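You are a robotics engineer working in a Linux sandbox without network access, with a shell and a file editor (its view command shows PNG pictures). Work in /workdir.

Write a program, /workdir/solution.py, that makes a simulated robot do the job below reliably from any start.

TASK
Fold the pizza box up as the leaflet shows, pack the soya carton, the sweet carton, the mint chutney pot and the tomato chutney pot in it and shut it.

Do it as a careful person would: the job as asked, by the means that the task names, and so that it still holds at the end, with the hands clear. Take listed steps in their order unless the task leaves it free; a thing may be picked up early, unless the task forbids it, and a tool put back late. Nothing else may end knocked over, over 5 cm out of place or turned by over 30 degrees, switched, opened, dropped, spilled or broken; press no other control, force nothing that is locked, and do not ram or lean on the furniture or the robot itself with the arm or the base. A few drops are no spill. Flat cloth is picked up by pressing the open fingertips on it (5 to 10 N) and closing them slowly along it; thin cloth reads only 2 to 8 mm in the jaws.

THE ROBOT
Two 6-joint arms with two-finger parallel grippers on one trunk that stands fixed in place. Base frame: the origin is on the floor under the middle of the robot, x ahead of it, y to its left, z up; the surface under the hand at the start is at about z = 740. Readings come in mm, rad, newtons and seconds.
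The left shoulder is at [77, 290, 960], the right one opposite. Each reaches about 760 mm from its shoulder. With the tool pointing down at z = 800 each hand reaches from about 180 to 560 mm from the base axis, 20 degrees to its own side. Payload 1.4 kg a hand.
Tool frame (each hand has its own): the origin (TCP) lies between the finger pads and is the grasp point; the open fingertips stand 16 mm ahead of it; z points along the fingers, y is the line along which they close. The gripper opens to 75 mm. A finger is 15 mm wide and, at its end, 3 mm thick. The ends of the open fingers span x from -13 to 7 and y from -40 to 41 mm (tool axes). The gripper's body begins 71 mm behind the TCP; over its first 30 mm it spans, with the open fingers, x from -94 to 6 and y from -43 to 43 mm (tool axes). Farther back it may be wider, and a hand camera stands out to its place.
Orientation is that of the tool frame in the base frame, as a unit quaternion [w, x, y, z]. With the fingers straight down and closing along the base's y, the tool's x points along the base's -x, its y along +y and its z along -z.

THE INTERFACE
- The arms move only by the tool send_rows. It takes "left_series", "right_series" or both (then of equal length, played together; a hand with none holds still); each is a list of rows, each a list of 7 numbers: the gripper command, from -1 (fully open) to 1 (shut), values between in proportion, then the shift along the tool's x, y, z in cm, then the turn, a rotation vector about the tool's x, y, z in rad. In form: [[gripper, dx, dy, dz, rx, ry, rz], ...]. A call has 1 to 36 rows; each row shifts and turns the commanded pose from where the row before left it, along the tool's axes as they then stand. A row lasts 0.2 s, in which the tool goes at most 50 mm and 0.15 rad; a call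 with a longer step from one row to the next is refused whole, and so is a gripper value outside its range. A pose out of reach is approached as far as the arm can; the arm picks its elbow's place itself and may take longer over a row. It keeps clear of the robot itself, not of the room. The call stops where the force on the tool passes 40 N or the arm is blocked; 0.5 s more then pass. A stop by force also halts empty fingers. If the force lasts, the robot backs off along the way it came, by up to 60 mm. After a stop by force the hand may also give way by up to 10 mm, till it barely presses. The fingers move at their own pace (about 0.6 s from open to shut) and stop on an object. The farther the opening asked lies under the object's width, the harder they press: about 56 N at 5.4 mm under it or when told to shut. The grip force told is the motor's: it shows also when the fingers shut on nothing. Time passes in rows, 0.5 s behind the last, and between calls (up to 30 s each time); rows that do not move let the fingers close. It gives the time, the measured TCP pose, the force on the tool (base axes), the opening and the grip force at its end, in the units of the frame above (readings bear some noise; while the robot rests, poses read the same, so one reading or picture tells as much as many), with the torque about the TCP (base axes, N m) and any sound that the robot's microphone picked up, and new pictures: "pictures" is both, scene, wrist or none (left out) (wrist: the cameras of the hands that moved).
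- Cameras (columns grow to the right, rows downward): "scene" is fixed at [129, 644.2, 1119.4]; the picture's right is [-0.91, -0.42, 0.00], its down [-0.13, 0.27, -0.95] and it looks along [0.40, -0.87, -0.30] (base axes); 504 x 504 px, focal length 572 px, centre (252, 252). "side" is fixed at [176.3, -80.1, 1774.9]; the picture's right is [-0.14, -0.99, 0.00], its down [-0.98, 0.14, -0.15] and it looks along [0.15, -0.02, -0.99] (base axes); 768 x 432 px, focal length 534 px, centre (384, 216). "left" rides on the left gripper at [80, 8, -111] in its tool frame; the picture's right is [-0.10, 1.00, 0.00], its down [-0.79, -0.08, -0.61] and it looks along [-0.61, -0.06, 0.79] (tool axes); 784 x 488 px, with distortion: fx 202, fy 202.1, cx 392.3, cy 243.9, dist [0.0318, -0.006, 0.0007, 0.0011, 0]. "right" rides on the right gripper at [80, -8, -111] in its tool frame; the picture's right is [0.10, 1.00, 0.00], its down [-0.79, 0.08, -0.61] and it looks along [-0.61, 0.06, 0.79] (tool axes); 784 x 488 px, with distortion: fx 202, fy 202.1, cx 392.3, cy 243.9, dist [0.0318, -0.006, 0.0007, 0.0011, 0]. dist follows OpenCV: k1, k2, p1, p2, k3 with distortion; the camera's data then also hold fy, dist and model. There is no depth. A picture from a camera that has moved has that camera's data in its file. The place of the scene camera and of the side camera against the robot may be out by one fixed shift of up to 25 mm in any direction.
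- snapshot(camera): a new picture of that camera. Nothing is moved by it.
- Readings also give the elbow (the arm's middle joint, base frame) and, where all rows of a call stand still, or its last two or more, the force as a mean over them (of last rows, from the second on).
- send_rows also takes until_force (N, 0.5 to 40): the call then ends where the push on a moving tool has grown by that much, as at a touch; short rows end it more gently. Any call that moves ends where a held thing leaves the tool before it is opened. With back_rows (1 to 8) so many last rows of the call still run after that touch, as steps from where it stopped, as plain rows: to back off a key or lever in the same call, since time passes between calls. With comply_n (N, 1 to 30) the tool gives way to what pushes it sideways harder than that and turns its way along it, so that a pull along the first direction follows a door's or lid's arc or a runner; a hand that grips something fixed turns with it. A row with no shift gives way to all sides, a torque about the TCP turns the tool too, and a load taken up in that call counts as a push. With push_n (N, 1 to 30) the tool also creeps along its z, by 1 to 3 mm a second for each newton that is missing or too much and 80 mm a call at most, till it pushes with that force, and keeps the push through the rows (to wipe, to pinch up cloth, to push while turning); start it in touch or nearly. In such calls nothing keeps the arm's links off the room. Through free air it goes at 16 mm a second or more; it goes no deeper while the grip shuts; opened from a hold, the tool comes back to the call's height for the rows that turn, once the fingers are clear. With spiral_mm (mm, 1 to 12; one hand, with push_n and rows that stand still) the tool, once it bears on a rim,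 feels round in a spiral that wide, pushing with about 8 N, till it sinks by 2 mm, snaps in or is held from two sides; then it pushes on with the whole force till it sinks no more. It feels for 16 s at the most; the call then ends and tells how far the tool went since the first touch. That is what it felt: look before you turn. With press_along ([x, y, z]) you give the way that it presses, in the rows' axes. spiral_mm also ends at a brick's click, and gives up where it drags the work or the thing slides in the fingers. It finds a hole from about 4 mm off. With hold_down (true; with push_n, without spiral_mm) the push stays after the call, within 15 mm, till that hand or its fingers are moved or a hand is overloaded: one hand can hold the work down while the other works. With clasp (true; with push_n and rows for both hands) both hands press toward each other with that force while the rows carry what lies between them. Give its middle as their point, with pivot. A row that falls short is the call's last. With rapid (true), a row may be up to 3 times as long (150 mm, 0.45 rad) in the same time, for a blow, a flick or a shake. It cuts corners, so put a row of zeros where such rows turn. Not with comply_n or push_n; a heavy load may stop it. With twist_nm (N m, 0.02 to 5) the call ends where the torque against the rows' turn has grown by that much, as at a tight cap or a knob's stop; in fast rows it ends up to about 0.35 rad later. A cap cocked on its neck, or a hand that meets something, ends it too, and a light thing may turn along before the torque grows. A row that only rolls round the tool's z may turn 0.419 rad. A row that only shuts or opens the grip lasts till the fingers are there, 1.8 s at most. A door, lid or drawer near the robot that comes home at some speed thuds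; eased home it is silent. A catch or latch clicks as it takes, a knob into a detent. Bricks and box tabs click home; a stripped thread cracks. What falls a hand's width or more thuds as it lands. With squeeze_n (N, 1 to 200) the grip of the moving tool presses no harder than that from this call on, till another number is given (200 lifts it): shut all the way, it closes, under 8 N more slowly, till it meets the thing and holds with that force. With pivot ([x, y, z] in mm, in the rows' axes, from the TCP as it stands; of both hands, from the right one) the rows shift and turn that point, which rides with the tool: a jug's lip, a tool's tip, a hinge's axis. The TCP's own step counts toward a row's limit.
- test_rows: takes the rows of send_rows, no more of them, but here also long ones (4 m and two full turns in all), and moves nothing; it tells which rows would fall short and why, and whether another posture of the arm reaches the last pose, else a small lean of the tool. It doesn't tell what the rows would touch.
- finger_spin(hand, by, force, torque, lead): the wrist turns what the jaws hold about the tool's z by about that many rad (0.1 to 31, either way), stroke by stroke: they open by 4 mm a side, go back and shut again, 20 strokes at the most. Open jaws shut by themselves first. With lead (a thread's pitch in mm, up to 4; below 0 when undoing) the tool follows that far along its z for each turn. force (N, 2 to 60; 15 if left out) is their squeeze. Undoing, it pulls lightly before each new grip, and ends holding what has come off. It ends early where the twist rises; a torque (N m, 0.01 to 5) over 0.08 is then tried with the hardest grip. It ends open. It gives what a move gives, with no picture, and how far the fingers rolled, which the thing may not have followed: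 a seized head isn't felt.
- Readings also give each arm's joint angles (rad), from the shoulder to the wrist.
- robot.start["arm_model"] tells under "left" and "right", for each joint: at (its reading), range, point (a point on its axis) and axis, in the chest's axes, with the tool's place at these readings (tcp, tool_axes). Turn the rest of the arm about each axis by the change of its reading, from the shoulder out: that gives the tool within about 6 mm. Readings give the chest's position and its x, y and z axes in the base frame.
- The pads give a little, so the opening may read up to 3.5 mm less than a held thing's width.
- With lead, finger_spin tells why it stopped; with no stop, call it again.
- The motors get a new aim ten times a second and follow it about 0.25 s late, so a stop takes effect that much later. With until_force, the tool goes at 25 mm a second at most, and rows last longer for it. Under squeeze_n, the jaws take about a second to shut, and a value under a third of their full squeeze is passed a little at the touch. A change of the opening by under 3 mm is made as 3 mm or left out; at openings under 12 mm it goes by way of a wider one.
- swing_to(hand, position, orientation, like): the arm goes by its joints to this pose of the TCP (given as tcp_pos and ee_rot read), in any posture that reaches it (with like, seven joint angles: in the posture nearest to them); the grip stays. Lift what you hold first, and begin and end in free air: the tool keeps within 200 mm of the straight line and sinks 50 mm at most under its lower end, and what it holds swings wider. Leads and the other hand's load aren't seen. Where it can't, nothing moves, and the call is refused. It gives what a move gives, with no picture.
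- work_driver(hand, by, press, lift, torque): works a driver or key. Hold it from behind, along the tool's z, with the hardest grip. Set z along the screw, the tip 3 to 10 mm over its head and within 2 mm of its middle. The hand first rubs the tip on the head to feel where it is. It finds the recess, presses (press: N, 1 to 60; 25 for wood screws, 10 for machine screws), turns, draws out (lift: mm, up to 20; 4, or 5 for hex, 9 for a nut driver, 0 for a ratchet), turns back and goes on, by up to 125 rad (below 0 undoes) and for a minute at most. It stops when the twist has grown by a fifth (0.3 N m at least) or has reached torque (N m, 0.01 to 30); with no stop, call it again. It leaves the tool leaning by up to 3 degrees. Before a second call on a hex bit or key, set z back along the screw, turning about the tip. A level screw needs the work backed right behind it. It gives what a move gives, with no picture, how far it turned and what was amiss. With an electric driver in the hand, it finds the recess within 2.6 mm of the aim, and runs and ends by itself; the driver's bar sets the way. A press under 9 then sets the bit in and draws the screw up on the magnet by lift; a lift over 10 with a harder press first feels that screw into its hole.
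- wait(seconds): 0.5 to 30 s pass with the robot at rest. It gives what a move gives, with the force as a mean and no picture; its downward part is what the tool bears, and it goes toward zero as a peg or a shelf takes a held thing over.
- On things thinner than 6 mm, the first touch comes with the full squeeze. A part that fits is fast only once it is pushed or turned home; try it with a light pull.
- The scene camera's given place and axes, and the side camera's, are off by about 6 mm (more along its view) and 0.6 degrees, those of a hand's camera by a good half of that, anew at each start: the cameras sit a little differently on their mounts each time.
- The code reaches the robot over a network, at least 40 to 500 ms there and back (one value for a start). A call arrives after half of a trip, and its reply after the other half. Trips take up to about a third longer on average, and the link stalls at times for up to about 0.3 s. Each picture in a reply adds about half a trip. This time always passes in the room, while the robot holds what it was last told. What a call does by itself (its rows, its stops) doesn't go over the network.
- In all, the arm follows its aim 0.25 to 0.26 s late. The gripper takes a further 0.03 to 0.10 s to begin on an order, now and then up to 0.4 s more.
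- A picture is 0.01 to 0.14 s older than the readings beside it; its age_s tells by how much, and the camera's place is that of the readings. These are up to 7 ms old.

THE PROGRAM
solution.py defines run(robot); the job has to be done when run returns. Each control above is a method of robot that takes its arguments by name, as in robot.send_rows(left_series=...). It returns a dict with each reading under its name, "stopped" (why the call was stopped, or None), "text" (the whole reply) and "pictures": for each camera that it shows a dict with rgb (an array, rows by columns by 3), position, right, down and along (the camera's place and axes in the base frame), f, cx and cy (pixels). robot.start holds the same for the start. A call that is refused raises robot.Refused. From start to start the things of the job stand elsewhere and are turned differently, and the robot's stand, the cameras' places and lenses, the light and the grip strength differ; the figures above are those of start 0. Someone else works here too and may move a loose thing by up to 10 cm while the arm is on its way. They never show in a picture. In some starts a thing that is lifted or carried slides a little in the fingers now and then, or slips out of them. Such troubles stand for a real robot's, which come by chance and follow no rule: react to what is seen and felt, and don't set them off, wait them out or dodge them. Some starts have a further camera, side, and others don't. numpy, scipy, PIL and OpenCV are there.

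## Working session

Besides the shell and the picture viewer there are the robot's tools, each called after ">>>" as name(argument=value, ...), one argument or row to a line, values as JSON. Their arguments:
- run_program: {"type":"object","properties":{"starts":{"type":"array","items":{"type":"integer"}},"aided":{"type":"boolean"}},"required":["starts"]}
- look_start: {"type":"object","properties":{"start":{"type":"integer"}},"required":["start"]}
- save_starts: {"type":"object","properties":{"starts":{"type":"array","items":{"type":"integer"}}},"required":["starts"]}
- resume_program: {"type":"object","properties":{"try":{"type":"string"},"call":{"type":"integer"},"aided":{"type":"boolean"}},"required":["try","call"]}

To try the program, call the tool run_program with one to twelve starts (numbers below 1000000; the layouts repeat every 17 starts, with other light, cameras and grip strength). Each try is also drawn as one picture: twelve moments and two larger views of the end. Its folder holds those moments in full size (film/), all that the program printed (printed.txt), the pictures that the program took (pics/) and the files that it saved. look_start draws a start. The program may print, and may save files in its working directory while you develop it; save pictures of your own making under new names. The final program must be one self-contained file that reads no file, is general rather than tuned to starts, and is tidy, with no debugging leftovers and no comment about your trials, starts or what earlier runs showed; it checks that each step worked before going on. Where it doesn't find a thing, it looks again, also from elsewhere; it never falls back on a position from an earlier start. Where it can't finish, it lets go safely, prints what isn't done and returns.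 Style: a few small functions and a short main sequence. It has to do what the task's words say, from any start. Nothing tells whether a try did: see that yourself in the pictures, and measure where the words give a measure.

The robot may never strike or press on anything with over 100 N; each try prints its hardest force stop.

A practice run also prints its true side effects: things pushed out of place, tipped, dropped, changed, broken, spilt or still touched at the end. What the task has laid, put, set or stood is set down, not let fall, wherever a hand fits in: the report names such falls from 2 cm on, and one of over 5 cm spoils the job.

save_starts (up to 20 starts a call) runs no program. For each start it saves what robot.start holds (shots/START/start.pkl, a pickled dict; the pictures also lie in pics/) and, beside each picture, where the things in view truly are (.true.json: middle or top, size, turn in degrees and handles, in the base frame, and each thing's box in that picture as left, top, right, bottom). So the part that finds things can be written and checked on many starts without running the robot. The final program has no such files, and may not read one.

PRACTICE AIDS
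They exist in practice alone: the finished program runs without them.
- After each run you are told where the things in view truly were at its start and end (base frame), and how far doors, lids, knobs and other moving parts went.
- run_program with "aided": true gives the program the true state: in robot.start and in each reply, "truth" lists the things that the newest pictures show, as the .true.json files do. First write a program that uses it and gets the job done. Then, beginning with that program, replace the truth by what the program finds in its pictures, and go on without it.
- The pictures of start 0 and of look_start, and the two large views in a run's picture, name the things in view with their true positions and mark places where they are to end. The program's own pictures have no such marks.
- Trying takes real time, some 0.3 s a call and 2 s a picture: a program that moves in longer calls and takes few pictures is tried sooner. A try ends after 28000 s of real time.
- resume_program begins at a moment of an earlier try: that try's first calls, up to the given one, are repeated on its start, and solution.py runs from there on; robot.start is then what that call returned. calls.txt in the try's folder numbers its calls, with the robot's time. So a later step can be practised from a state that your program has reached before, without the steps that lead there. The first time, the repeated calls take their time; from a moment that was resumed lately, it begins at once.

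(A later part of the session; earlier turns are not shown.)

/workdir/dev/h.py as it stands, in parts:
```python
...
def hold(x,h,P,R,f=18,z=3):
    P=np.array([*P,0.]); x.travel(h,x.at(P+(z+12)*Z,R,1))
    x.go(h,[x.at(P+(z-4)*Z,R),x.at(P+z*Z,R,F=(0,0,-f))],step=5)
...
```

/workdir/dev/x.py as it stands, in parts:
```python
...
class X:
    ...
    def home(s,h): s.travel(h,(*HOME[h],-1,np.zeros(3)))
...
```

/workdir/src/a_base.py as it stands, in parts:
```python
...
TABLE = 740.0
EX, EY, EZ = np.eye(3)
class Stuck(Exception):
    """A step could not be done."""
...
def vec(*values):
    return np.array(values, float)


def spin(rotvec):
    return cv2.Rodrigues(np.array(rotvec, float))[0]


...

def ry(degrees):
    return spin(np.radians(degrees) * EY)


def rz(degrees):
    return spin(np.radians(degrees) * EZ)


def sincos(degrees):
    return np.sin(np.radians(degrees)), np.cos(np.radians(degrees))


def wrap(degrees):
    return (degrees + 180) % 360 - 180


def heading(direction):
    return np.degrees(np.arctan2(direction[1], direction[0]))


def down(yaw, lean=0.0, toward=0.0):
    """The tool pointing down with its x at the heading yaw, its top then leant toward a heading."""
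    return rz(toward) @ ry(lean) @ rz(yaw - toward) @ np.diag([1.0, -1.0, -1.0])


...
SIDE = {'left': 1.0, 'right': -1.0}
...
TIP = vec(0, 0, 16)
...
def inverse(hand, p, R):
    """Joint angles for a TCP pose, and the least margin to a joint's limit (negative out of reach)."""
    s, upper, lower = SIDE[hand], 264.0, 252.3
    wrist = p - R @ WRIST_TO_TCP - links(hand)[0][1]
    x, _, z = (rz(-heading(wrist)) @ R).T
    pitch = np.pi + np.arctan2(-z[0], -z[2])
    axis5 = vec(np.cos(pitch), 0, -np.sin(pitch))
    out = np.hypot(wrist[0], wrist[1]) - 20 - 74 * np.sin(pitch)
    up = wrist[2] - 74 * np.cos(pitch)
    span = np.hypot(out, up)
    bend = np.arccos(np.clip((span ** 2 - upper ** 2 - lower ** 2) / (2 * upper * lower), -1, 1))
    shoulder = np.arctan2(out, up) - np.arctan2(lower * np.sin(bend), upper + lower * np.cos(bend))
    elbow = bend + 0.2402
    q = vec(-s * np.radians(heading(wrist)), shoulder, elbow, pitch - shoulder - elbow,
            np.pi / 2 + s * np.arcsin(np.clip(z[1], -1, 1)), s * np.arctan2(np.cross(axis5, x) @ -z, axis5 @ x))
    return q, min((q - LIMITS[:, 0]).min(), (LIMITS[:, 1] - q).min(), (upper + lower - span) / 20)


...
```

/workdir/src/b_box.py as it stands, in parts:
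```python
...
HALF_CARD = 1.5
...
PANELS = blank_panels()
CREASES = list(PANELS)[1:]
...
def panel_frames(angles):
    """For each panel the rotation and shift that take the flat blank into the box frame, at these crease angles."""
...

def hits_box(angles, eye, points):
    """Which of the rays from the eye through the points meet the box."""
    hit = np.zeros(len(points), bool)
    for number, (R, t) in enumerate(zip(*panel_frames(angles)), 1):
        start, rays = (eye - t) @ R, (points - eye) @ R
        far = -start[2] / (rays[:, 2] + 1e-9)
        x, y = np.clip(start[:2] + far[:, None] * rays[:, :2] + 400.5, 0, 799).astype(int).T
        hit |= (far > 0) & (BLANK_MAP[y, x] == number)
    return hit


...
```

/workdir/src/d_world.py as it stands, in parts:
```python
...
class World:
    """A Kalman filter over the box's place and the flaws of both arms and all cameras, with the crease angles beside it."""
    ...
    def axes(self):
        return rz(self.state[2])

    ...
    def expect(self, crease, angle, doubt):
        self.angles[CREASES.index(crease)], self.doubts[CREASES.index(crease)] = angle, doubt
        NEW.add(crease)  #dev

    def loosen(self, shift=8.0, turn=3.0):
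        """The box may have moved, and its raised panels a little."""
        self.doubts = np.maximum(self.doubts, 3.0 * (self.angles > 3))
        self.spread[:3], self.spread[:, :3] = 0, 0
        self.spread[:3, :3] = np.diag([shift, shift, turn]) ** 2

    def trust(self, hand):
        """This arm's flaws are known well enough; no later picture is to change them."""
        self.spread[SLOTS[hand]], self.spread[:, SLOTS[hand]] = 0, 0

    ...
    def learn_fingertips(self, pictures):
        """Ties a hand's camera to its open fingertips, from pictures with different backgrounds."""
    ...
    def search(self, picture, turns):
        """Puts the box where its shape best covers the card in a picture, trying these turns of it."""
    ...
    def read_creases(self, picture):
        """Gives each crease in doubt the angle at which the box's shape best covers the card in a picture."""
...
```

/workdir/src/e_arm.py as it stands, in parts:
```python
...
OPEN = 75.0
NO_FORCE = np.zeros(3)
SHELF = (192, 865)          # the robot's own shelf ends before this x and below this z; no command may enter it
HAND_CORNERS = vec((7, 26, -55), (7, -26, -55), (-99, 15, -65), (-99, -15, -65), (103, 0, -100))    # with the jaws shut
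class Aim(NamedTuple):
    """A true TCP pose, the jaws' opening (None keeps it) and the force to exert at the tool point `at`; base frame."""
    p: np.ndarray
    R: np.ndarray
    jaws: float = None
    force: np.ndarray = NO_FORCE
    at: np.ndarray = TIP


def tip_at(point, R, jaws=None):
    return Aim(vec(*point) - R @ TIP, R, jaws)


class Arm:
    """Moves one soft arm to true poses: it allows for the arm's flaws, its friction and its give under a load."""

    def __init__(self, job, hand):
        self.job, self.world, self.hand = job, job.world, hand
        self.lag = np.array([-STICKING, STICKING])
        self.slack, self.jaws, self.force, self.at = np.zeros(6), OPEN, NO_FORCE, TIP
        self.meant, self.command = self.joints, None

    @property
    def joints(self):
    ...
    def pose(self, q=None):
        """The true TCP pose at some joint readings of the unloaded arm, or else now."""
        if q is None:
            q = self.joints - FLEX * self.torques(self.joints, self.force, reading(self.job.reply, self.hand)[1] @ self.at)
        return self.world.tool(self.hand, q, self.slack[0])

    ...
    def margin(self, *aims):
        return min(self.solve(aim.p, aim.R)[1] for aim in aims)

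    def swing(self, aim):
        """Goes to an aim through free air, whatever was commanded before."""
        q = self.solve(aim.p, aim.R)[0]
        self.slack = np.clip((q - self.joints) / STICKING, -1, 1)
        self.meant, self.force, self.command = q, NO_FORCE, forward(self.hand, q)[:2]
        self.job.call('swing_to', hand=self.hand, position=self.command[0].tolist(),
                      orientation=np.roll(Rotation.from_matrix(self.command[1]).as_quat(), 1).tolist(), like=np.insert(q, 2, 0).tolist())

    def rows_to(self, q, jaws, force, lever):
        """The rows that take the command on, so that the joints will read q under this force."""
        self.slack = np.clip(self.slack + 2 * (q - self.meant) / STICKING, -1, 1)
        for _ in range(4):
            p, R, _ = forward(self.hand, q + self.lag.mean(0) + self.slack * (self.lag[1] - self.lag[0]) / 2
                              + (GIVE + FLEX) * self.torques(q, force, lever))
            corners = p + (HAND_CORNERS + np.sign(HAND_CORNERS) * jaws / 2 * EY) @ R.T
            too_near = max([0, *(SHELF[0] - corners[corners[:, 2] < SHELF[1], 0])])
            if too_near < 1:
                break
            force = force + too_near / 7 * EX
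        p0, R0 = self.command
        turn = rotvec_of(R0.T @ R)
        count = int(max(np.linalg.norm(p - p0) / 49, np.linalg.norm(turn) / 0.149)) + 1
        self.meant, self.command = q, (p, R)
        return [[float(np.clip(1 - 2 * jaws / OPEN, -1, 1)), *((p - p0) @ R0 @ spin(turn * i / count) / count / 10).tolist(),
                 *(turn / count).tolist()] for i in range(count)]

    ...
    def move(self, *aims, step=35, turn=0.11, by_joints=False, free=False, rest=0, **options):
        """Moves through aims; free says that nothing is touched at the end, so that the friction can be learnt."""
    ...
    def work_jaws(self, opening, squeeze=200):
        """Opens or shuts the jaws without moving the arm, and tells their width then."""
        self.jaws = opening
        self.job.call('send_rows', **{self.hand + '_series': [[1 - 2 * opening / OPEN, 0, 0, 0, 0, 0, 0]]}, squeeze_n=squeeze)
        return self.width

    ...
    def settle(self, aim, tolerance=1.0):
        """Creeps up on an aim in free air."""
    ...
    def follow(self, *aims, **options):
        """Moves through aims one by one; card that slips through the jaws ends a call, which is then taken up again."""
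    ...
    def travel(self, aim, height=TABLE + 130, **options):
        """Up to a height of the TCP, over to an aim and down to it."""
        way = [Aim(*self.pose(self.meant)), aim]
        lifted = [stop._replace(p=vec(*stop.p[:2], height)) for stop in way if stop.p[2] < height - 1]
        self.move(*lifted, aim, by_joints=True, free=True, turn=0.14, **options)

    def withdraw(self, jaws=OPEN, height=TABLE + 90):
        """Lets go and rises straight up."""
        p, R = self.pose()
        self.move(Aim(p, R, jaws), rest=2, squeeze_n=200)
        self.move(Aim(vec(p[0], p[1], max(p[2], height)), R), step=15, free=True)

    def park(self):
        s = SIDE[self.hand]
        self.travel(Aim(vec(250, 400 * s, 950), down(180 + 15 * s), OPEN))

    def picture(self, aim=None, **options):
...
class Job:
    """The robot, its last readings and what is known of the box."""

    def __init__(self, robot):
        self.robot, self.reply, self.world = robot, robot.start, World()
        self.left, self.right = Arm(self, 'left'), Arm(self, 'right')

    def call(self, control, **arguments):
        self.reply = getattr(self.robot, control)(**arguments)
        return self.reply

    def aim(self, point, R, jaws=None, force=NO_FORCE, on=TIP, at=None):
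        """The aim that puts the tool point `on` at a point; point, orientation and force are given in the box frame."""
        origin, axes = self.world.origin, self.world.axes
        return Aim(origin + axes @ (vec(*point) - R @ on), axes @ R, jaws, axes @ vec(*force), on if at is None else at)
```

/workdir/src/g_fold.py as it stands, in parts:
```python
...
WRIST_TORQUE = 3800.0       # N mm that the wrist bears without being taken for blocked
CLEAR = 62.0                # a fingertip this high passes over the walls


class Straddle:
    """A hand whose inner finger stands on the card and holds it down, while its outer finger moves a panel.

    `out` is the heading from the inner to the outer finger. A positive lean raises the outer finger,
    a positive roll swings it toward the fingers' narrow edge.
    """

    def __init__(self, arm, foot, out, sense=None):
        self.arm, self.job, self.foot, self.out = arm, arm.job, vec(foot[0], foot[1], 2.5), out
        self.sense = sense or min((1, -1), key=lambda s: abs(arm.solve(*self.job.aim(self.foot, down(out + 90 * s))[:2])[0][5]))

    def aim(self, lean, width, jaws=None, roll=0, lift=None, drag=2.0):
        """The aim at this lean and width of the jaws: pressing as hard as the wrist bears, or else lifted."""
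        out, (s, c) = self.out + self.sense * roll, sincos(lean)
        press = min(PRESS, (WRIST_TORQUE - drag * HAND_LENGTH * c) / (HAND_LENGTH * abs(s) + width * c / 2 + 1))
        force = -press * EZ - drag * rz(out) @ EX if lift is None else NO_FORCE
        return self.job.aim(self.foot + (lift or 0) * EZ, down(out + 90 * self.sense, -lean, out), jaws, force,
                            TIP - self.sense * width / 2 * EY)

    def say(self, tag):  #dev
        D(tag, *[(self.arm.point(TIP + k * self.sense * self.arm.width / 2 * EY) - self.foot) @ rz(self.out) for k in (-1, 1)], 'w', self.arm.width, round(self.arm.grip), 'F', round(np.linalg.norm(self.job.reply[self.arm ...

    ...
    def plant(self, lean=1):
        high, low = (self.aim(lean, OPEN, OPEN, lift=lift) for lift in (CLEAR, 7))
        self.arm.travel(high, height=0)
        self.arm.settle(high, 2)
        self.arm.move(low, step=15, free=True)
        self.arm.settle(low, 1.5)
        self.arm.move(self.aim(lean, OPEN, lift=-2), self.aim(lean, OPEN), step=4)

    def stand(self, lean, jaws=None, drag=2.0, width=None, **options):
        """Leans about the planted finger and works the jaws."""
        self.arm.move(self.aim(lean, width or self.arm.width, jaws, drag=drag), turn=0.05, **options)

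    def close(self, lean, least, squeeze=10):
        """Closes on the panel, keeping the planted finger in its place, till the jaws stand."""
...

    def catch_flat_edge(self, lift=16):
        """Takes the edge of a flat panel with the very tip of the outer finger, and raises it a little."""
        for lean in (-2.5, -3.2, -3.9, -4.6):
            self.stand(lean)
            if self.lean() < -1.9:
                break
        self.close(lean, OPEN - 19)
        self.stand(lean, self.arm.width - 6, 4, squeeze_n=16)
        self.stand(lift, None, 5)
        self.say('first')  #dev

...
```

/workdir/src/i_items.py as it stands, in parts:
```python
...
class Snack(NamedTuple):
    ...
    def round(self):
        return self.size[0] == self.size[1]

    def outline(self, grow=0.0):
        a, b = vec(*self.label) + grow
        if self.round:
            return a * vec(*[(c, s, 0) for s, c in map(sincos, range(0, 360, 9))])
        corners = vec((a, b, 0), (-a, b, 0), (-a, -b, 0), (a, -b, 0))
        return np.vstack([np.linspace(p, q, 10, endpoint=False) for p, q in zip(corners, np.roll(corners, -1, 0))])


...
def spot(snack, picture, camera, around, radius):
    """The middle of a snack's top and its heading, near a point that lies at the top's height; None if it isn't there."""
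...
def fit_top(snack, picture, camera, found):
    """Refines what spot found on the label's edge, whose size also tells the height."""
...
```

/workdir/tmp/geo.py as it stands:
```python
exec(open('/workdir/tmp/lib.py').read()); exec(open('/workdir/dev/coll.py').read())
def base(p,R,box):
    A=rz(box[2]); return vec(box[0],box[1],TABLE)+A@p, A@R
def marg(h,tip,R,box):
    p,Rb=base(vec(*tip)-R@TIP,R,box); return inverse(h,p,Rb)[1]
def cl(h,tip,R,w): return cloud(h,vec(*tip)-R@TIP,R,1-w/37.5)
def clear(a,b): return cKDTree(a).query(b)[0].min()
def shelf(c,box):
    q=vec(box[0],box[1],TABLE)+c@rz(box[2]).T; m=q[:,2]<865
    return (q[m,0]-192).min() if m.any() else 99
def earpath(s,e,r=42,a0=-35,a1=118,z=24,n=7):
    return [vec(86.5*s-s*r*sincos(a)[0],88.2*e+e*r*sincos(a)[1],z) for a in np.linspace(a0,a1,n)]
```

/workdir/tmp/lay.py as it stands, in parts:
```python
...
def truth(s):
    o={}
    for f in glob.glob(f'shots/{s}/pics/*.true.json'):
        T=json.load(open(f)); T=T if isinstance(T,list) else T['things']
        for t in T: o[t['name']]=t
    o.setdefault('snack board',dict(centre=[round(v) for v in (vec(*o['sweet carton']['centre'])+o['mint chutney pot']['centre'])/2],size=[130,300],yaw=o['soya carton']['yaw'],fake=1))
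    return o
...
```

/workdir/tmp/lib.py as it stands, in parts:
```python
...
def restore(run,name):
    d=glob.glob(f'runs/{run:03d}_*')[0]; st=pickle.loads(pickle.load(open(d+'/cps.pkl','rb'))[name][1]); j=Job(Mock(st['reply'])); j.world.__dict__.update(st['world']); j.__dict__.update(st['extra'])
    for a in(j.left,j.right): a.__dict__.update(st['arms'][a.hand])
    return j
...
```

```bash
cd /workdir && python3 - <<'E'
def sub(p,a,b):
    s=open(p).read(); assert a in s,(p,a); open(p,'w').write(s.replace(a,b))
sub('src/a_base.py','def ry(degrees):','def rx(degrees):\n    return spin(np.radians(degrees) * EX)\n\n\ndef ry(degrees):')
sub('src/a_base.py','(upper + lower - span) / 20)','(upper + lower - span) / 150)')
sub('src/b_box.py','def hits_box(','''def folded(panel, point, angles):
    """Where a point of the flat blank comes to lie with the named creases at these angles."""
    R, t = (part[list(PANELS).index(panel)] for part in panel_frames([angles.get(name, 0) for name in CREASES]))
    return R @ point + t


def hits_box(''')
sub('src/e_arm.py','''class Arm:''','''def shelf_gap(p, R, jaws):
    """How far a hand stays ahead of the robot's shelf."""
    corners = p + (HAND_CORNERS + np.sign(HAND_CORNERS) * jaws / 2 * EY) @ R.T
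    return min(corners[corners[:, 2] < SHELF[1], 0], default=np.inf) - SHELF[0]


class Arm:''')
sub('src/e_arm.py','''            corners = p + (HAND_CORNERS + np.sign(HAND_CORNERS) * jaws / 2 * EY) @ R.T
            too_near = max([0, *(SHELF[0] - corners[corners[:, 2] < SHELF[1], 0])])
''','''            too_near = -shelf_gap(p, R, jaws)
''')
sub('src/e_arm.py','''    def swing(self, aim):''','''    def ease(self, *aims):
        """The least margin at some aims, with the robot's shelf counted in."""
        return min(self.margin(*aims), *(0.1 + shelf_gap(aim.p, aim.R, OPEN) / 80 for aim in aims))

    def swing(self, aim):''')
sub('src/e_arm.py','''    at: np.ndarray = TIP

''','''    at: np.ndarray = TIP

    def shifted(self, shift):
        return self._replace(p=self.p + shift)

''')
sub('src/e_arm.py','''        s = SIDE[self.hand]
        self.travel(Aim(vec(250, 400 * s, 950), down(180 + 15 * s), OPEN))
''','''        self.travel(self.home)
''')
sub('src/e_arm.py','''        self.meant, self.command = self.joints, None
''','''        self.meant, self.command = self.joints, None
        self.home = Aim(vec(250, 420 * SIDE[hand], 950), down(180 + 15 * SIDE[hand]), OPEN)
''')
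sub('src/e_arm.py','''        self.robot, self.reply, self.world = robot, robot.start, World()
''','''        self.robot, self.reply, self.world = robot, robot.start, World()
        self.snacks, self.clicks = {}, 0
''')
sub('src/e_arm.py','''(**arguments)
        return self.reply''','''(**arguments)
        self.clicks += str(self.reply.get('heard')).count('click')
        return self.reply''')
sub('src/e_arm.py','what is known of the box."""','what is known of the box and the snacks."""')
E
cat > src/f_survey.py <<'E'
# ---------------------------------------------------------------- finding and moving the box

VIEWS = {'right': [((360, -200, 900), (180, 20, 180)), ((390, -140, 850), (115, 15, 90)), ((290, -160, 840), (135, 10, 0)),
                   ((430, -260, 840), (200, 25, 200)), ((380, -300, 850), (260, 15, 270)), ((300, -260, 830), (230, 5, 0))],
         'left': [((330, 60, 900), (130, 20, 130)), ((380, 20, 850), (80, 25, 110)), ((270, 60, 850), (70, 12, 0)),
                  ((370, 70, 860), (120, 5, 90)), ((280, 0, 840), (170, 10, 120)), ((300, -30, 840), (210, 15, 120))]}
CLEAR = 62.0                # a fingertip this high passes over the walls


def survey(arm, turns):
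    """Looks at the flat blank from several sides, which also shows the arm's flaws."""
    world = arm.world
    before = world.state.copy(), world.spread.copy()
    for enough in (5, 3):
        world.state, world.spread = (part.copy() for part in before)
        pictures = [arm.picture(tip_at(point, down(*way), OPEN), height=0) for point, way in VIEWS[arm.hand]]
        world.learn_fingertips(pictures)
        seen = 0
        for picture in pictures:
            if not seen:
                world.search(picture, turns)
            seen += world.see(picture, 80)
            D('view', sum(world.support.values()), world.state[:3], quiet=True)  #dev
        if seen >= enough:
            return
    raise Stuck('the blank was not found')


def overhead(arm, x, y, height=300):
    """The aim that has a hand's camera look down on a point of the box, with the whole box in its view."""
    lean = 27 if arm.hand == 'left' else 0
    return arm.job.aim(vec(x, y, 0) + rx(lean) @ (height * EZ), rx(lean) @ down(0, lean / 5), OPEN, on=vec(80, 0, -111))


def look(arm, *views):
    """Finds the box, and the angles of the creases that are in doubt; a further view is taken only if need be."""
    world, (point, way) = arm.world, VIEWS[arm.hand][0]
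    for view in (*views, overhead(arm, 55, 20), tip_at(point, down(*way), OPEN), overhead(arm, 80, 90, 330)):
        if arm.margin(view) < 0.02:
            continue
        picture, state = arm.picture(view), world.state.copy()
        world.search(picture, np.arange(-20, 21, 4.0))
        if world.see(picture, 70):
            if world.doubts.max() >= UNSURE:
                world.read_creases(picture)
                world.see(picture, 70)
            D('look', sum(world.support.values()), world.state[:3], *[f'{n}:{a:.0f}' for n, a, d in zip(CREASES, world.angles, world.doubts) if n in NEW])  #dev
            NEW.clear()  #dev
            return picture
        D('blind', sum(world.support.values()), world.state[:3])  #dev
        world.state = state
    raise Stuck('the box is out of sight')


def come_down(arm, point, R, jaws, height=CLEAR + 10):
    """Brings the fingertips straight down to a point of the box frame, without touching anything."""
    high, low = arm.job.aim((point[0], point[1], height), R, jaws), arm.job.aim(point, R, jaws)
    arm.travel(high, squeeze_n=200)
    arm.settle(high, 3)
    arm.move(low, step=15, free=True)
    arm.settle(low, 2)


def pin(arm, x, y, R, jaws=OPEN, press=20.0):
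    """Holds the box's floor down on the table with the fingertips."""
    come_down(arm, (x, y, 12), R, jaws)
    arm.move(arm.job.aim((x, y, 0.5), R), arm.job.aim((x, y, 2.5), R, force=-press * EZ), step=4)


def unpin(arm):
    p, R = arm.pose()
    arm.move(Aim(p, R), Aim(p + 8 * EZ, R), step=4)
    arm.move(Aim(p + 75 * EZ, R), step=20, free=True)


def drag_box(arm, goal, within=9.0):
    """Drags the box by its floor to a place and heading, unless it lies there within so many mm."""
    world = arm.world
    for _ in range(6):
        miss = vec(*(goal[:2] - world.state[:2]), wrap(goal[2] - world.state[2]))
        if np.abs(miss * (1, 1, 3)).max() < within:
            return
        turn = np.clip(miss[2], -50, 50)
        R = down(miss[2] - turn, 5)
        pin(arm, 0, 15, R, press=10)
        world.state[:3] += (*miss[:2], turn)
        pull = vec(*miss[:2], 0) @ world.axes
        arm.move(arm.job.aim((0, 15, 2.5), R, force=2.5 * pull / max(10, np.linalg.norm(pull)) - 10 * EZ), step=12, turn=0.05)
        unpin(arm)
        look(arm)
        within += 1.5
    raise Stuck('the box does not slide')


E
python3 - <<'E'
def sub(p,a,b):
    s=open(p).read(); assert a in s,(p,a); open(p,'w').write(s.replace(a,b))
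p='/workdir/src/g_fold.py'
sub(p,"CLEAR = 62.0                # a fingertip this high passes over the walls\n","")
sub(p,'''A positive lean raises the outer finger,
    a positive roll swings it toward the fingers' narrow edge.
''','''A positive lean raises the outer finger.
''')
sub(p,"out, sense=None):","out):"); sub(p,"self.sense = sense or min(","self.sense = min(")
sub(p,"jaws=None, roll=0, lift=None","jaws=None, lift=None"); sub(p,"self.out + self.sense * roll, sincos","self.out, sincos")
sub(p,"self.arm.settle(high, 2)","self.arm.settle(high, 3)")
sub(p,"round(np.linalg.norm(self.job.reply[self.arm.hand + '_force'])))","round(np.linalg.norm(self.job.reply[self.arm.hand + '_force'])), quiet=True)")
s=open(p).read(); s=s[:s.index("    def catch_flat_edge")]+'''    def lift_edge(self):
        """Takes the edge of a low panel with the very tip of the outer finger and leans over with it; tells if it still has it."""
        for lean in (-2.5, -3.2, -3.9, -4.6):
            self.stand(lean)
            if self.lean() < -1.9:
                break
        self.close(lean, OPEN - 19)
        self.stand(lean, self.arm.width - 6, 4, squeeze_n=16)
        self.stand(14, None, 5)
        self.say('half')  #dev
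        caught = self.arm.grip > 1.5
        self.stand(29, self.arm.width - 9, 4, self.arm.width - 4)
        self.say('first')  #dev
        return caught

    def fold_over(self, least):
        """Takes a raised edge on the outer finger's pad, leans over with it and closes to that width."""
        self.close(-1, least)
        upright = self.arm.width < 2.2 * least + 8
        self.stand(30, least, 3, max(least, self.arm.width - 8))
        self.say('lean')  #dev
        if upright:
            self.close(30, least)

    def leave(self):
        self.stand(min(self.lean(), 10), OPEN, width=OPEN, squeeze_n=200)
        self.arm.move(self.aim(3, OPEN, lift=8), self.aim(0, OPEN, lift=CLEAR), step=15, free=True)


def bend(arm, crease, least, best, place, along=0.0):
    """Works a level crease, at a point along it, till its panel rests at the least angle or more."""
    world, panel, springback = arm.world, PANELS[crease], 62.0
    hinge, length = panel.at * panel.out + along * np.abs(np.cross(panel.out, EZ)), (panel.outline @ panel.out[:2]).max() - panel.at
    for stroke in range(10):
        drag_box(arm, place, 24)
        rest = world.angle(crease)
        low = rest < 27 or stroke < 2
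        inset = min(58, OPEN - 5 - length * (1 if low else sincos(rest - 4)[1]))
        hand, peak = Straddle(arm, hinge - inset * panel.out, heading(panel.out)), min(160, best + springback)
        try:
            hand.plant()
            if low:
                hand.lift_edge()
            else:
                hand.fold_over(inset * sincos(peak)[0] / sincos(peak - 30)[0] - 1.5)
            hand.leave()
        except Stopped:
            arm.withdraw()
        world.expect(crease, 20 + 12 * (stroke > 0) if low else 70, 20)
        look(arm, hand.aim(0, OPEN, OPEN, lift=95).shifted(-45 * world.axes @ panel.out))
        if world.angle(crease) > least:
            return
        if world.angle(crease) > 65:
            springback += best - world.angle(crease)
    raise Stuck(f'the {crease} panel does not stay up')


'''
open(p,'w').write(s)
E
cat > src/h_two.py <<'E'
# ---------------------------------------------------------------- folding with both hands

PACKING_PLACE = vec(365, -100, 182)     # x, y and heading of the box where both hands reach all of it
ROLLING_PLACE = vec(388, -180, 184)
HEEL = vec(-94, 0, -71)                 # the far lower edge of the gripper's body

# Stations of the hand that works the front: y and z of a fingertip, the lean, the jaws' width and the push along y and z.
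RAISE = vec((-211, 5, 28, 75, 0, 0), (-208, 0, 28, 75, 1, -1.5), (-192, 0, 28, 75, 2.5, -1.5), (-192, 10, 28, 75, 2, 0.5),
            (-188, 24, 28, 75, 2.5, 1), (-179, 42, 28, 75, 2.5, 1), (-160, 56, 28, 75, 2.5, 1), (-136, 68, 28, 75, 2, 0.5),
            (-112, 76, 28, 75, 2, 0), (-90, 78, 28, 75, 2, 0), (-125, 76, 28, 75, 0, 0), (-150, 125, 28, 75, 0, 0))
ROLL = vec((-190, 56, 26, 0, 0, 0), (-150, 58, 26, 0, 0, 0), (-128, 68, 26, 0, 1, 0), (-108, 75, 26, 10, 2, 0),
           (-88, 78, 24, 35, 3.5, 0), (-72, 75, 20, 60, 3.5, -1.5), (-60, 65, 15, 65, 2, -3), (-55, 51, 10, 65, 0, -4),
           (-58, 36, 6, 62, -1.5, -5), (-66, 24, 3, 56, -2.5, -5), (-75, 18, 1, 45, -3, -3), (-79, 16, 0, 24, -1, -1))


def sweep_ear(arm, side, end):
    """Sweeps an ear round its upright crease, far enough for it to stay turned in."""
    R = down(0, 22, 45 * end) if side < 0 else down(0, 18, 90 * end)
    way = [vec(side * (86.5 - 46 * s), end * (88.2 + 46 * c), 31 - 8 * max(c, 0)) for s, c in map(sincos, np.arange(-50, 163, 12.5))]
    way[0] = way[0] + (10 * side * (side > 0), 8 * end, 0)
    come_down(arm, way[0], R, 0)
    arm.move(*(arm.job.aim(station, R) for station in way[1:]), step=8)
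    D('ear', arm.point() - way[-1], quiet=True)  #dev
    arm.move(*(arm.job.aim(station, R) for station in (*way[-2:10:-1], way[9])), step=10)
    arm.move(arm.job.aim(way[9] + 55 * EZ, R), step=15, free=True)


def turn_ear(holder, pusher, side, end):
    """One hand holds the box by a side and keeps that upright; the other turns the side's ear."""
    y, lean = (-70, 35) if end > 0 else (50, 25)
    job, point, R = holder.job, (87 * side, y, 10), ry(3 * side) @ down(-90 * end, lean, -90 * end)
    come_down(holder, point, R, 45)
    if 1 < holder.work_jaws(0, 30) < 6:
        holder.move(job.aim(point, R, force=-12 * EZ))
        sweep_ear(pusher, side, end)
        holder.move(job.aim(point, R))
    D('hold', holder.point(), holder.width, holder.grip, quiet=True)  #dev
    holder.withdraw(45, TABLE + 100)


def work_front(holder, pusher, x, table, finger):
    """Holds the floor down and leads a fingertip through stations: finger is 1 for the one nearer the lid, -1 for the other."""
    pin(holder, 28, 50, down(90, 25, 90), press=25)
    way = [pusher.job.aim((x, y, z), rx(lean) @ down(0, np.interp(y, (-160, -80), (0, 5))), width, (0, *push),
                          TIP - finger * width / 2 * EY) for y, z, lean, width, *push in table]
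    pusher.travel(way[0].shifted(60 * EZ), squeeze_n=200)
    pusher.settle(way[0].shifted(60 * EZ), 3)
    pusher.move(way[0], step=15, free=True)
    pusher.settle(way[0], 1.5)
    pusher.follow(*way[1:], step=7)


def pinch_roll(arm):
    """Closes the jaws over the rolled wall near its end, and tells whether its three layers lie between them."""
    aim = arm.job.aim((60, -88.2, 18), down(0, 5), 14)
    for _ in range(3):
        arm.follow(aim, step=7)
        if arm.point()[0] > 52:
            break
        aim = aim.shifted((60 - arm.point()[0]) * arm.world.axes[:, 0])
    arm.work_jaws(0, 30)
    D('pinch', arm.point(), arm.width, arm.grip)  #dev
    return 6.5 < arm.width < 11.5


def pull_box(arm, goal):
    """Slides the box to a place and heading by the wall that the hand pinches."""
    world, point, R = arm.world, arm.point(), arm.world.axes.T @ arm.pose()[1]
    world.state[:3] = goal
    arm.follow(arm.job.aim(point, R), step=12)
    world.state[:2] += (world.axes @ (arm.point() - point))[:2]


def press_tabs(arm):
    """Leans the gripper's heel on the pinched wall; each pinch lines the tabs up, and as it slackens they go home."""
    job, point, clicks = arm.job, vec(*arm.point()[:2], 16) + 5 * EX, arm.job.clicks
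    arm.work_jaws(11)
    arm.follow(job.aim(point + 6 * EZ, down(0, -22)), turn=0.05)
    for press in (22, 27, 27, 32, 34):
        arm.follow(job.aim(point, down(0, -25), force=-press * EZ, at=HEEL), step=3)
        arm.work_jaws(0, 25)
        arm.work_jaws(14)
        D('press', press, arm.point(), vec(*job.reply['left_force']))  #dev
        if job.clicks > clicks:
            break
    arm.follow(job.aim(point + 6 * EZ, down(0, -22), 14), job.aim(point + 22 * EZ, down(0, -10), 45))
    arm.move(job.aim(point + 60 * EZ, down(0, 5), OPEN), step=15)


def lift_lid(holder, lifter):
    """Holds the floor down and swings the back wall upright, with the lid, by a wing that pivots in the jaws."""
    job, wing = holder.job, holder.world.angle('wing+')
    R = down(90, 90 - wing, 0)

    def station(back, lid):
        return job.aim(folded('wing+', vec(106, 275, 0), {'back': back, 'lid': lid, 'wing+': wing}), R, on=8 * EZ)

    pin(holder, 15, -30, rx(30) @ down(0, 10), 0, 14)
    come_down(lifter, folded('wing+', vec(98, 275, 0), {'wing+': wing}), R, 45)
    if 1 < lifter.work_jaws(0, 20) < 6:
        lifter.move(*(station(back, 5) for back in (5, 15, 30, 45, 60, 75, 91, 75, 60, 45, 38)), step=15)
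    D('lifted', lifter.width)  #dev
    lifter.withdraw(30, lifter.pose()[0][2] + 50)
    lifter.move(Aim(*lifter.pose()).shifted(45 * job.world.axes[:, 0]))
    unpin(holder)


def on_lid(job, back, lid, press=0.0):
    """The aim of shut fingers that push the lid from behind: by its far edge while it overhangs, then by its face."""
    R, angles = rx(-30) @ down(0, 12), {'back': back, 'lid': lid}
    if back + lid < 77:
        return job.aim(folded('lid', vec(0, 314.7, -HALF_CARD), angles), R, 0, on=vec(0, 13.8, -19))
    return job.aim(folded('lid', vec(0, 272, -HALF_CARD), angles), R, 0, -press * EZ, on=TIP + np.interp(lid, (30, 90), (3, 0)) * EY)


def tuck_lid(guide, pusher):
    """One hand swings the lid down; the other holds the front wall and, like a shoehorn, guides the flap in behind it."""
    job = guide.job
    come_down(guide, (15, -78, 60), rx(42) @ down(0, 10), 0, 90)
    guide.move(job.aim((15, -78, 48), rx(42) @ down(0, 10), force=-10 * EZ), step=4)
    start = min(job.world.angle('back') - 14, 20)
    pusher.travel(on_lid(job, start, 5).shifted(job.world.axes @ vec(40, 50, 80)), height=0)
    pusher.move(on_lid(job, start, 5).shifted(job.world.axes @ vec(0, 30, 0)), free=True)
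    pusher.move(*(on_lid(job, back, 8) for back in np.linspace(start, 91, 7)), step=20)
    pusher.move(*(on_lid(job, 90, lid) for lid in (20, 35, 50, 61)), step=10)
    D('lid', pusher.point())  #dev
    guide.move(job.aim((15, -74, 50), rx(18) @ down(0, 10), force=-2 * EZ), turn=0.05)
    D('horn', guide.point())  #dev
    pusher.move(*(on_lid(job, 90, lid) for lid in (68, 75, 82)), step=7)
    tucked = pusher.point()[2] < 79
    D('lid', pusher.point())  #dev
    if not tucked:
        pusher.move(on_lid(job, 90, 55), step=10)
    guide.move(Aim(*guide.pose()), *(job.aim(point, rx(25) @ down(0, 10)) for point in ((15, -92, 90), (15, -135, 110))), step=10)
    D('horn out')  #dev
    if tucked:
        pusher.move(on_lid(job, 90, 87), on_lid(job, 90, 90, 3), step=5)
        D('pressed', pusher.point())  #dev
    unpin(pusher)
E
cat > src/j_pack.py <<'E'


# ---------------------------------------------------------------- packing

SNACK_VIEWS = [((350, 170, 950), (170, 12, 170)), ((430, 120, 900), (110, 20, 130)), ((420, 330, 930), (215, 15, 200)),
               ((270, 230, 920), (165, 0, 0)), ((360, -10, 900), (150, 20, 130))]
SQUEEZE = 10.0


def search_snacks(arm, snacks):
    """Looks over the table till all these snacks have been seen, and notes where they are."""
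    missing = list(snacks)
    for point, way in SNACK_VIEWS:
        picture = arm.picture(tip_at(point, down(*way), OPEN))
        for snack in list(missing):
            found = spot(snack, picture, arm.world.camera(picture), vec(400, 170, TABLE + BOARD + snack.size[2]), 360)
            D('search', snack.name[:5], found, '%.2f' % SCORE[0], quiet=True)  #dev
            if found is not None:
                arm.job.snacks[snack] = found
                missing.remove(snack)
        if not missing:
            return
    raise Stuck(f'the {missing[0].name} was not found')


def measure(arm, snack, picture, around, radius):
    """The middle of a snack's top and its heading in a near picture, or None."""
    camera = arm.world.camera(picture)
    found = spot(snack, picture, camera, around[:3], radius)
    found = found if found is None else fit_top(snack, picture, camera, found)
    D('measure', snack.name[:5], found, '%.2f' % SCORE[0], true_item(snack))  #dev
    return found


def holding(snack, top, yaw, lean, jaws=None):
    """The aim of a hand at this heading and lean that has the middle of a snack's top at a point."""
    return tip_at(top[:3] - 18 * EZ, down(yaw, lean, yaw), jaws)


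def berth(world, snack):
    """Where the middle of a snack's top is to lie in the box, and the heading of the hand that sets it down."""
    x, y, yaw = snack.place
    return world.origin + world.axes @ vec(x, y, 2 * HALF_CARD + snack.size[2]), world.state[2] + yaw


def choose_hold(arm, snack):
    """The heading and lean of the hand with which it best reaches both a snack and its berth."""
    top, (goal, goal_yaw) = arm.job.snacks[snack], berth(arm.world, snack)

    def merit(hold):
        aims = holding(snack, top, *hold), holding(snack, goal, goal_yaw, hold[1])
        there, here = (arm.ease(aim, aim.shifted(65 * EZ)) for aim in aims)
        return min(there, here, 0.2) + 0.01 * there - 0.001 * abs(hold[1] - 18)

    yaws = np.arange(0, 360, 30) if snack.round else top[3] + vec(0, 180)
    return max(((yaw, lean) for yaw in yaws for lean in range(6, 35, 4)), key=merit)


def approach(arm, snack):
    """Brings the open hand over a snack, wherever that now lies, and tells the hold to take it with."""
    snacks = arm.job.snacks
    for _ in range(5):
        yaw, lean = choose_hold(arm, snack)
        picture = arm.picture(holding(snack, snacks[snack], yaw, lean, OPEN).shifted(60 * EZ), height=TABLE + 110, squeeze_n=200)
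        before, found = snacks[snack], measure(arm, snack, picture, snacks[snack], 120)
        if found is None:
            search_snacks(arm, [snack])
            continue
        snacks[snack], turn = found, 0 if snack.round else wrap(2 * (found[3] - yaw)) / 2
        if np.linalg.norm(found[:2] - before[:2]) < 18 and abs(turn) < 12:
            return yaw + turn, lean
    raise Stuck(f'the {snack.name} was not found')


def pick(arm, snack, yaw, lean):
    """Takes a snack and lifts it over the height of the walls; tells whether it is in the jaws."""
    top, width = arm.job.snacks[snack].copy(), snack.size[1]
    top[2] = np.clip(top[2] - snack.size[2], TABLE + 2, TABLE + BOARD) + snack.size[2]
    aim = holding(snack, top, yaw, lean, width + 22)
    arm.move(aim.shifted(28 * EZ), step=15, free=True)
    arm.settle(aim.shifted(28 * EZ), 2)
    arm.move(aim, step=12, free=True)
    arm.settle(aim, 1.5)
    if abs(arm.work_jaws(0, SQUEEZE) - width + 2) < 7:
        D('grasp', arm.width, arm.grip)  #dev
        arm.move(aim.shifted(58 * EZ), step=15, free=True)
    return abs(arm.width - width + 2) < 7


def put(arm, snack, lean):
    """Carries a snack over its berth, sees how it sits in the jaws, and sets it down there."""
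    world = arm.world
    goal, yaw = berth(world, snack)
    picture = arm.picture(holding(snack, goal, yaw, lean).shifted(64 * EZ), height=0, step=25)
    p, R = arm.pose()
    held = p + R @ TIP + 18 * EZ
    found = measure(arm, snack, picture, held, 25)
    slid = NO_FORCE if found is None else np.clip(found[:3] - held, (-20, -20, -8), (20, 20, 3))
    world.loosen(4, 1.5)
    if not world.see(picture, 25):
        look(arm)
    D('over', sum(world.support.values()), world.state[:3], 'slid', slid, arm.width)  #dev
    aim = holding(snack, *berth(world, snack), lean).shifted(-slid)
    for height, tolerance in ((60, 2), (36, 1.5), (0, 2)):
        arm.move(aim.shifted(height * EZ), step=12, free=height > 0)
        arm.settle(aim.shifted(height * EZ), tolerance)
    D('down', arm.pose()[0] - aim.p)  #dev
    if arm.pose()[0][2] - aim.p[2] > 12:
        raise Stuck(f'the {snack.name} does not go into the box')
    arm.work_jaws(snack.size[1] + 7)
    arm.move(Aim(*arm.pose()).shifted(60 * EZ), step=12, free=True)
    arm.job.snacks[snack] = vec(*goal, yaw)


def is_packed(arm, snack, picture):
    """Whether a picture shows a snack standing on the box's floor, clear of where the wings and the flap come down."""
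    world = arm.world
    found = measure(arm, snack, picture, berth(world, snack)[0], 60)
    if found is None:
        return False
    arm.job.snacks[snack] = found
    x, y, z = ((snack.outline(4) @ rz(-found[3]) + found[:3] - world.origin) @ world.axes).T
    return np.abs(x).max() < 78 and y.min() > -75 and y.max() < 88 and z[0] < snack.size[2] + 18


def pack_snack(arm, snack):
    for _ in range(5):
        try:
            yaw, lean = approach(arm, snack)
            if pick(arm, snack, yaw, lean):
                put(arm, snack, lean)
            else:
                arm.withdraw(min(OPEN, arm.width + 25), TABLE + 100)
        except Stopped:
            if arm.grip > 2 and arm.width > snack.size[1] - 9:
                raise
            arm.withdraw(OPEN, TABLE + 100)
        if is_packed(arm, snack, look(arm)):
            return
    raise Stuck(f'the {snack.name} could not be packed')
E
cat > src/k_main.py <<'E'


# ---------------------------------------------------------------- the steps

def room(job):
    """The y up to which the table is free of the snacks and their board."""
    return min(top[1] for top in job.snacks.values()) - 72


def find_things(job):
    for arm in sorted((job.left, job.right), key=lambda arm: -SIDE[arm.hand] * arm.pose()[0][1]):
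        arm.swing(arm.home)
    search_snacks(job.left, SNACKS)
    job.left.park()
    if room(job) < -70:
        raise Stuck('the board stands where the box has to be folded')
    survey(job.right, np.arange(0, 360, 6.0))
    drag_box(job.right, vec(388, -205 if room(job) < 80 else -180, 184), 12)
    survey(job.right, np.arange(-8, 9, 4.0))
    job.right.park()
    survey(job.left, np.arange(-8, 9, 4.0))
    for hand in SIDE:
        job.world.trust(hand)
    search_snacks(job.left, SNACKS)
    job.left.park()


def raise_sides(job):
    look(job.right)
    for side in ('side-', 'side+'):
        bend(job.right, side, 82, 87, vec(388, np.clip(room(job) - 225, -215, -180), 184))


def turn_ears(job):
    for holder, pusher, end in ((job.left, job.right, 1), (job.right, job.left, -1)):
        drag_box(job.right, vec(372, np.clip(room(job) - 205, -195, -170), 187))
        job.right.park()
        for side in (-1, 1):
            turn_ear(holder, pusher, side, end)
            job.world.expect(('back' if end > 0 else 'front') + (' ear+' if side > 0 else ' ear-'), 87, 3)
        job.left.park()
        look(job.right)


def raise_front(job):
    world = job.world
    for _ in range(5):
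        drag_box(job.right, ROLLING_PLACE - np.clip(60 - room(job), 0, 48) * EY)
        hand = Straddle(job.right, (0, -130), -90)
        hand.plant()
        caught = hand.lift_edge()
        hand.leave()
        world.expect('inner', 8, 3)
        look(job.right)
        if not caught:
            continue
        work_front(job.right, job.left, 20, RAISE, -1)
        job.left.park()
        unpin(job.right)
        for crease, angle, doubt in (('front', 35, 15), ('top', 10, 5), ('inner', 10, 5)):
            world.expect(crease, angle, doubt)
        look(job.right)
        if world.angle('front') > 25:
            return
    raise Stuck('the front wall does not rise')


def lock_front(job):
    world = job.world
    for _ in range(1):
        drag_box(job.right, ROLLING_PLACE)
        work_front(job.right, job.left, 60, ROLL, 1)
        pinched = pinch_roll(job.left)
        unpin(job.right)
        job.right.park()
        if pinched:
            pull_box(job.left, PACKING_PLACE + 3 * EZ)
            press_tabs(job.left)
        else:
            job.left.withdraw(OPEN, TABLE + 120)
        job.left.park()
        if job.clicks:
            for crease in ('front', 'top', 'inner', 'front ear+', 'front ear-', 'side+', 'side-'):
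                world.expect(crease, 89.6, 0.5)
            look(job.right)
            return
    raise Stuck('the tabs do not click home')


def crease_lid(job):
    for wing in ('wing-', 'wing+'):
        bend(job.right, wing, 83, 88, PACKING_PLACE, 243)
    bend(job.right, 'flap', 75, 85, PACKING_PLACE)


def raise_back(job):
    for _ in range(3):
        drag_box(job.right, PACKING_PLACE)
        job.right.park()
        lift_lid(job.left, job.right)
        job.right.park()
        job.world.expect('back', 30, 12)
        job.world.expect('lid', 3, 4)
        look(job.left)
        if job.world.angle('back') > 15:
            return
    raise Stuck('the back wall does not rise')


def pack_snacks(job):
    for snack in SNACKS:
        pack_snack(job.left, snack)


def shut_lid(job):
    tuck_lid(job.left, job.right)
    job.left.park()
    for crease in ('back', 'lid', 'flap', 'wing+', 'wing-'):
        job.world.expect(crease, 90, 4)
    look(job.right)
    job.right.park()


STEPS = (('find the blank and the snacks', find_things), ('raise the sides', raise_sides), ('turn the ears in', turn_ears),
         ('raise the front wall', raise_front), ('roll and lock the front wall', lock_front),
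         ("crease the lid's wings and flap", crease_lid), ('raise the back wall', raise_back),
         ('pack the snacks', pack_snacks), ('shut the lid', shut_lid))
E
cat > tmp/r2.py <<'E'
exec(open('/workdir/tmp/lay.py').read().split('if __name')[0])
j=restore(70,'end'); j.world.state[:]=0; j.world.state[:3]=PACKING_PLACE; a=j.left
for k in SNACKS:
    g,y=berth(j.world,k); print(k.name,[(l,round(a.ease(holding(k,g,y,l),holding(k,g,y,l).shifted(65*EZ)),2)) for l in range(6,35,4)])
for s in range(17):
    T=truth(s); o=[]
    for k in SNACKS:
        t=T[k.name]; j.snacks[k]=vec(*t['centre'][:2],t['foot_top_z'][1],t['yaw']); h=choose_hold(a,k); aim=holding(k,j.snacks[k],*h)
        o.append('%4.0f/%2d %.2f'%(h[0]%360,h[1],a.ease(aim,aim.shifted(65*EZ))))
    print(s,*o)
print([round(a.margin(tip_at(p,down(*w))),2) for p,w in SNACK_VIEWS],a.margin(overhead(a,55,20)),a.margin(overhead(a,80,90,330)))
E
python3 tmp/r2.py | sed 's/np.float64//g'
```

```text
soya carton [(6, (-0.26)), (10, (-0.17)), (14, (-0.07)), (18, (0.02)), (22, (0.11)), (26, (0.21)), (30, (0.3)), (34, (0.39))]
sweet carton [(6, (-0.06)), (10, (-0.06)), (14, (0.05)), (18, (0.11)), (22, (0.15)), (26, (0.09)), (30, (0.04)), (34, (0.01))]
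mint chutney pot [(6, (0.27)), (10, (0.37)), (14, (0.48)), (18, (0.58)), (22, (0.69)), (26, (0.79)), (30, (0.9)), (34, (1.0))]
tomato chutney pot [(6, (0.26)), (10, (0.34)), (14, (0.41)), (18, (0.48)), (22, (0.55)), (26, (0.62)), (30, (0.69)), (34, (0.76))]
0   96/26 0.91   96/22 0.51   60/18 0.47   90/18 0.91
1   86/26 0.59   86/22 0.41   90/18 0.42   90/18 0.78
2  100/26 0.54  100/22 0.56   90/18 0.26  240/18 0.69
3   92/26 0.73   92/22 0.27   90/18 0.70  120/18 0.94
4  182/22 0.11  182/18 0.14  120/18 0.97   90/18 0.84
5  242/26 0.59  242/22 0.59   90/18 0.27  240/18 0.72
6   92/26 0.59   92/22 0.55   90/18 0.26  240/18 0.75
7   95/26 0.55   95/26 0.08   90/18 0.91  150/18 0.97
8  162/26 0.86  162/22 0.49  180/18 0.95  180/18 0.86
9  217/34 -0.08  217/34 -0.59  120/18 0.96  150/18 0.56
10   86/26 0.80   86/22 0.35   60/18 0.52  120/18 0.92
11  105/26 0.79  105/22 0.29   90/18 0.87  150/18 1.02
12  243/26 0.89  243/22 0.69  180/18 0.34  180/18 0.79
13   79/26 0.52   79/22 0.55   60/26 0.13   90/18 0.63
14  252/26 0.52  252/22 0.29  240/18 0.57  120/18 0.86
15   94/26 0.63   94/22 0.27  240/18 0.66  120/18 0.90
16  156/26 0.78  156/22 0.72  210/18 0.77  180/18 1.00
[(0.45), (0.73), (0.57), (0.39), (0.69)] 0.5613008841790565 0.39709101570590105
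```

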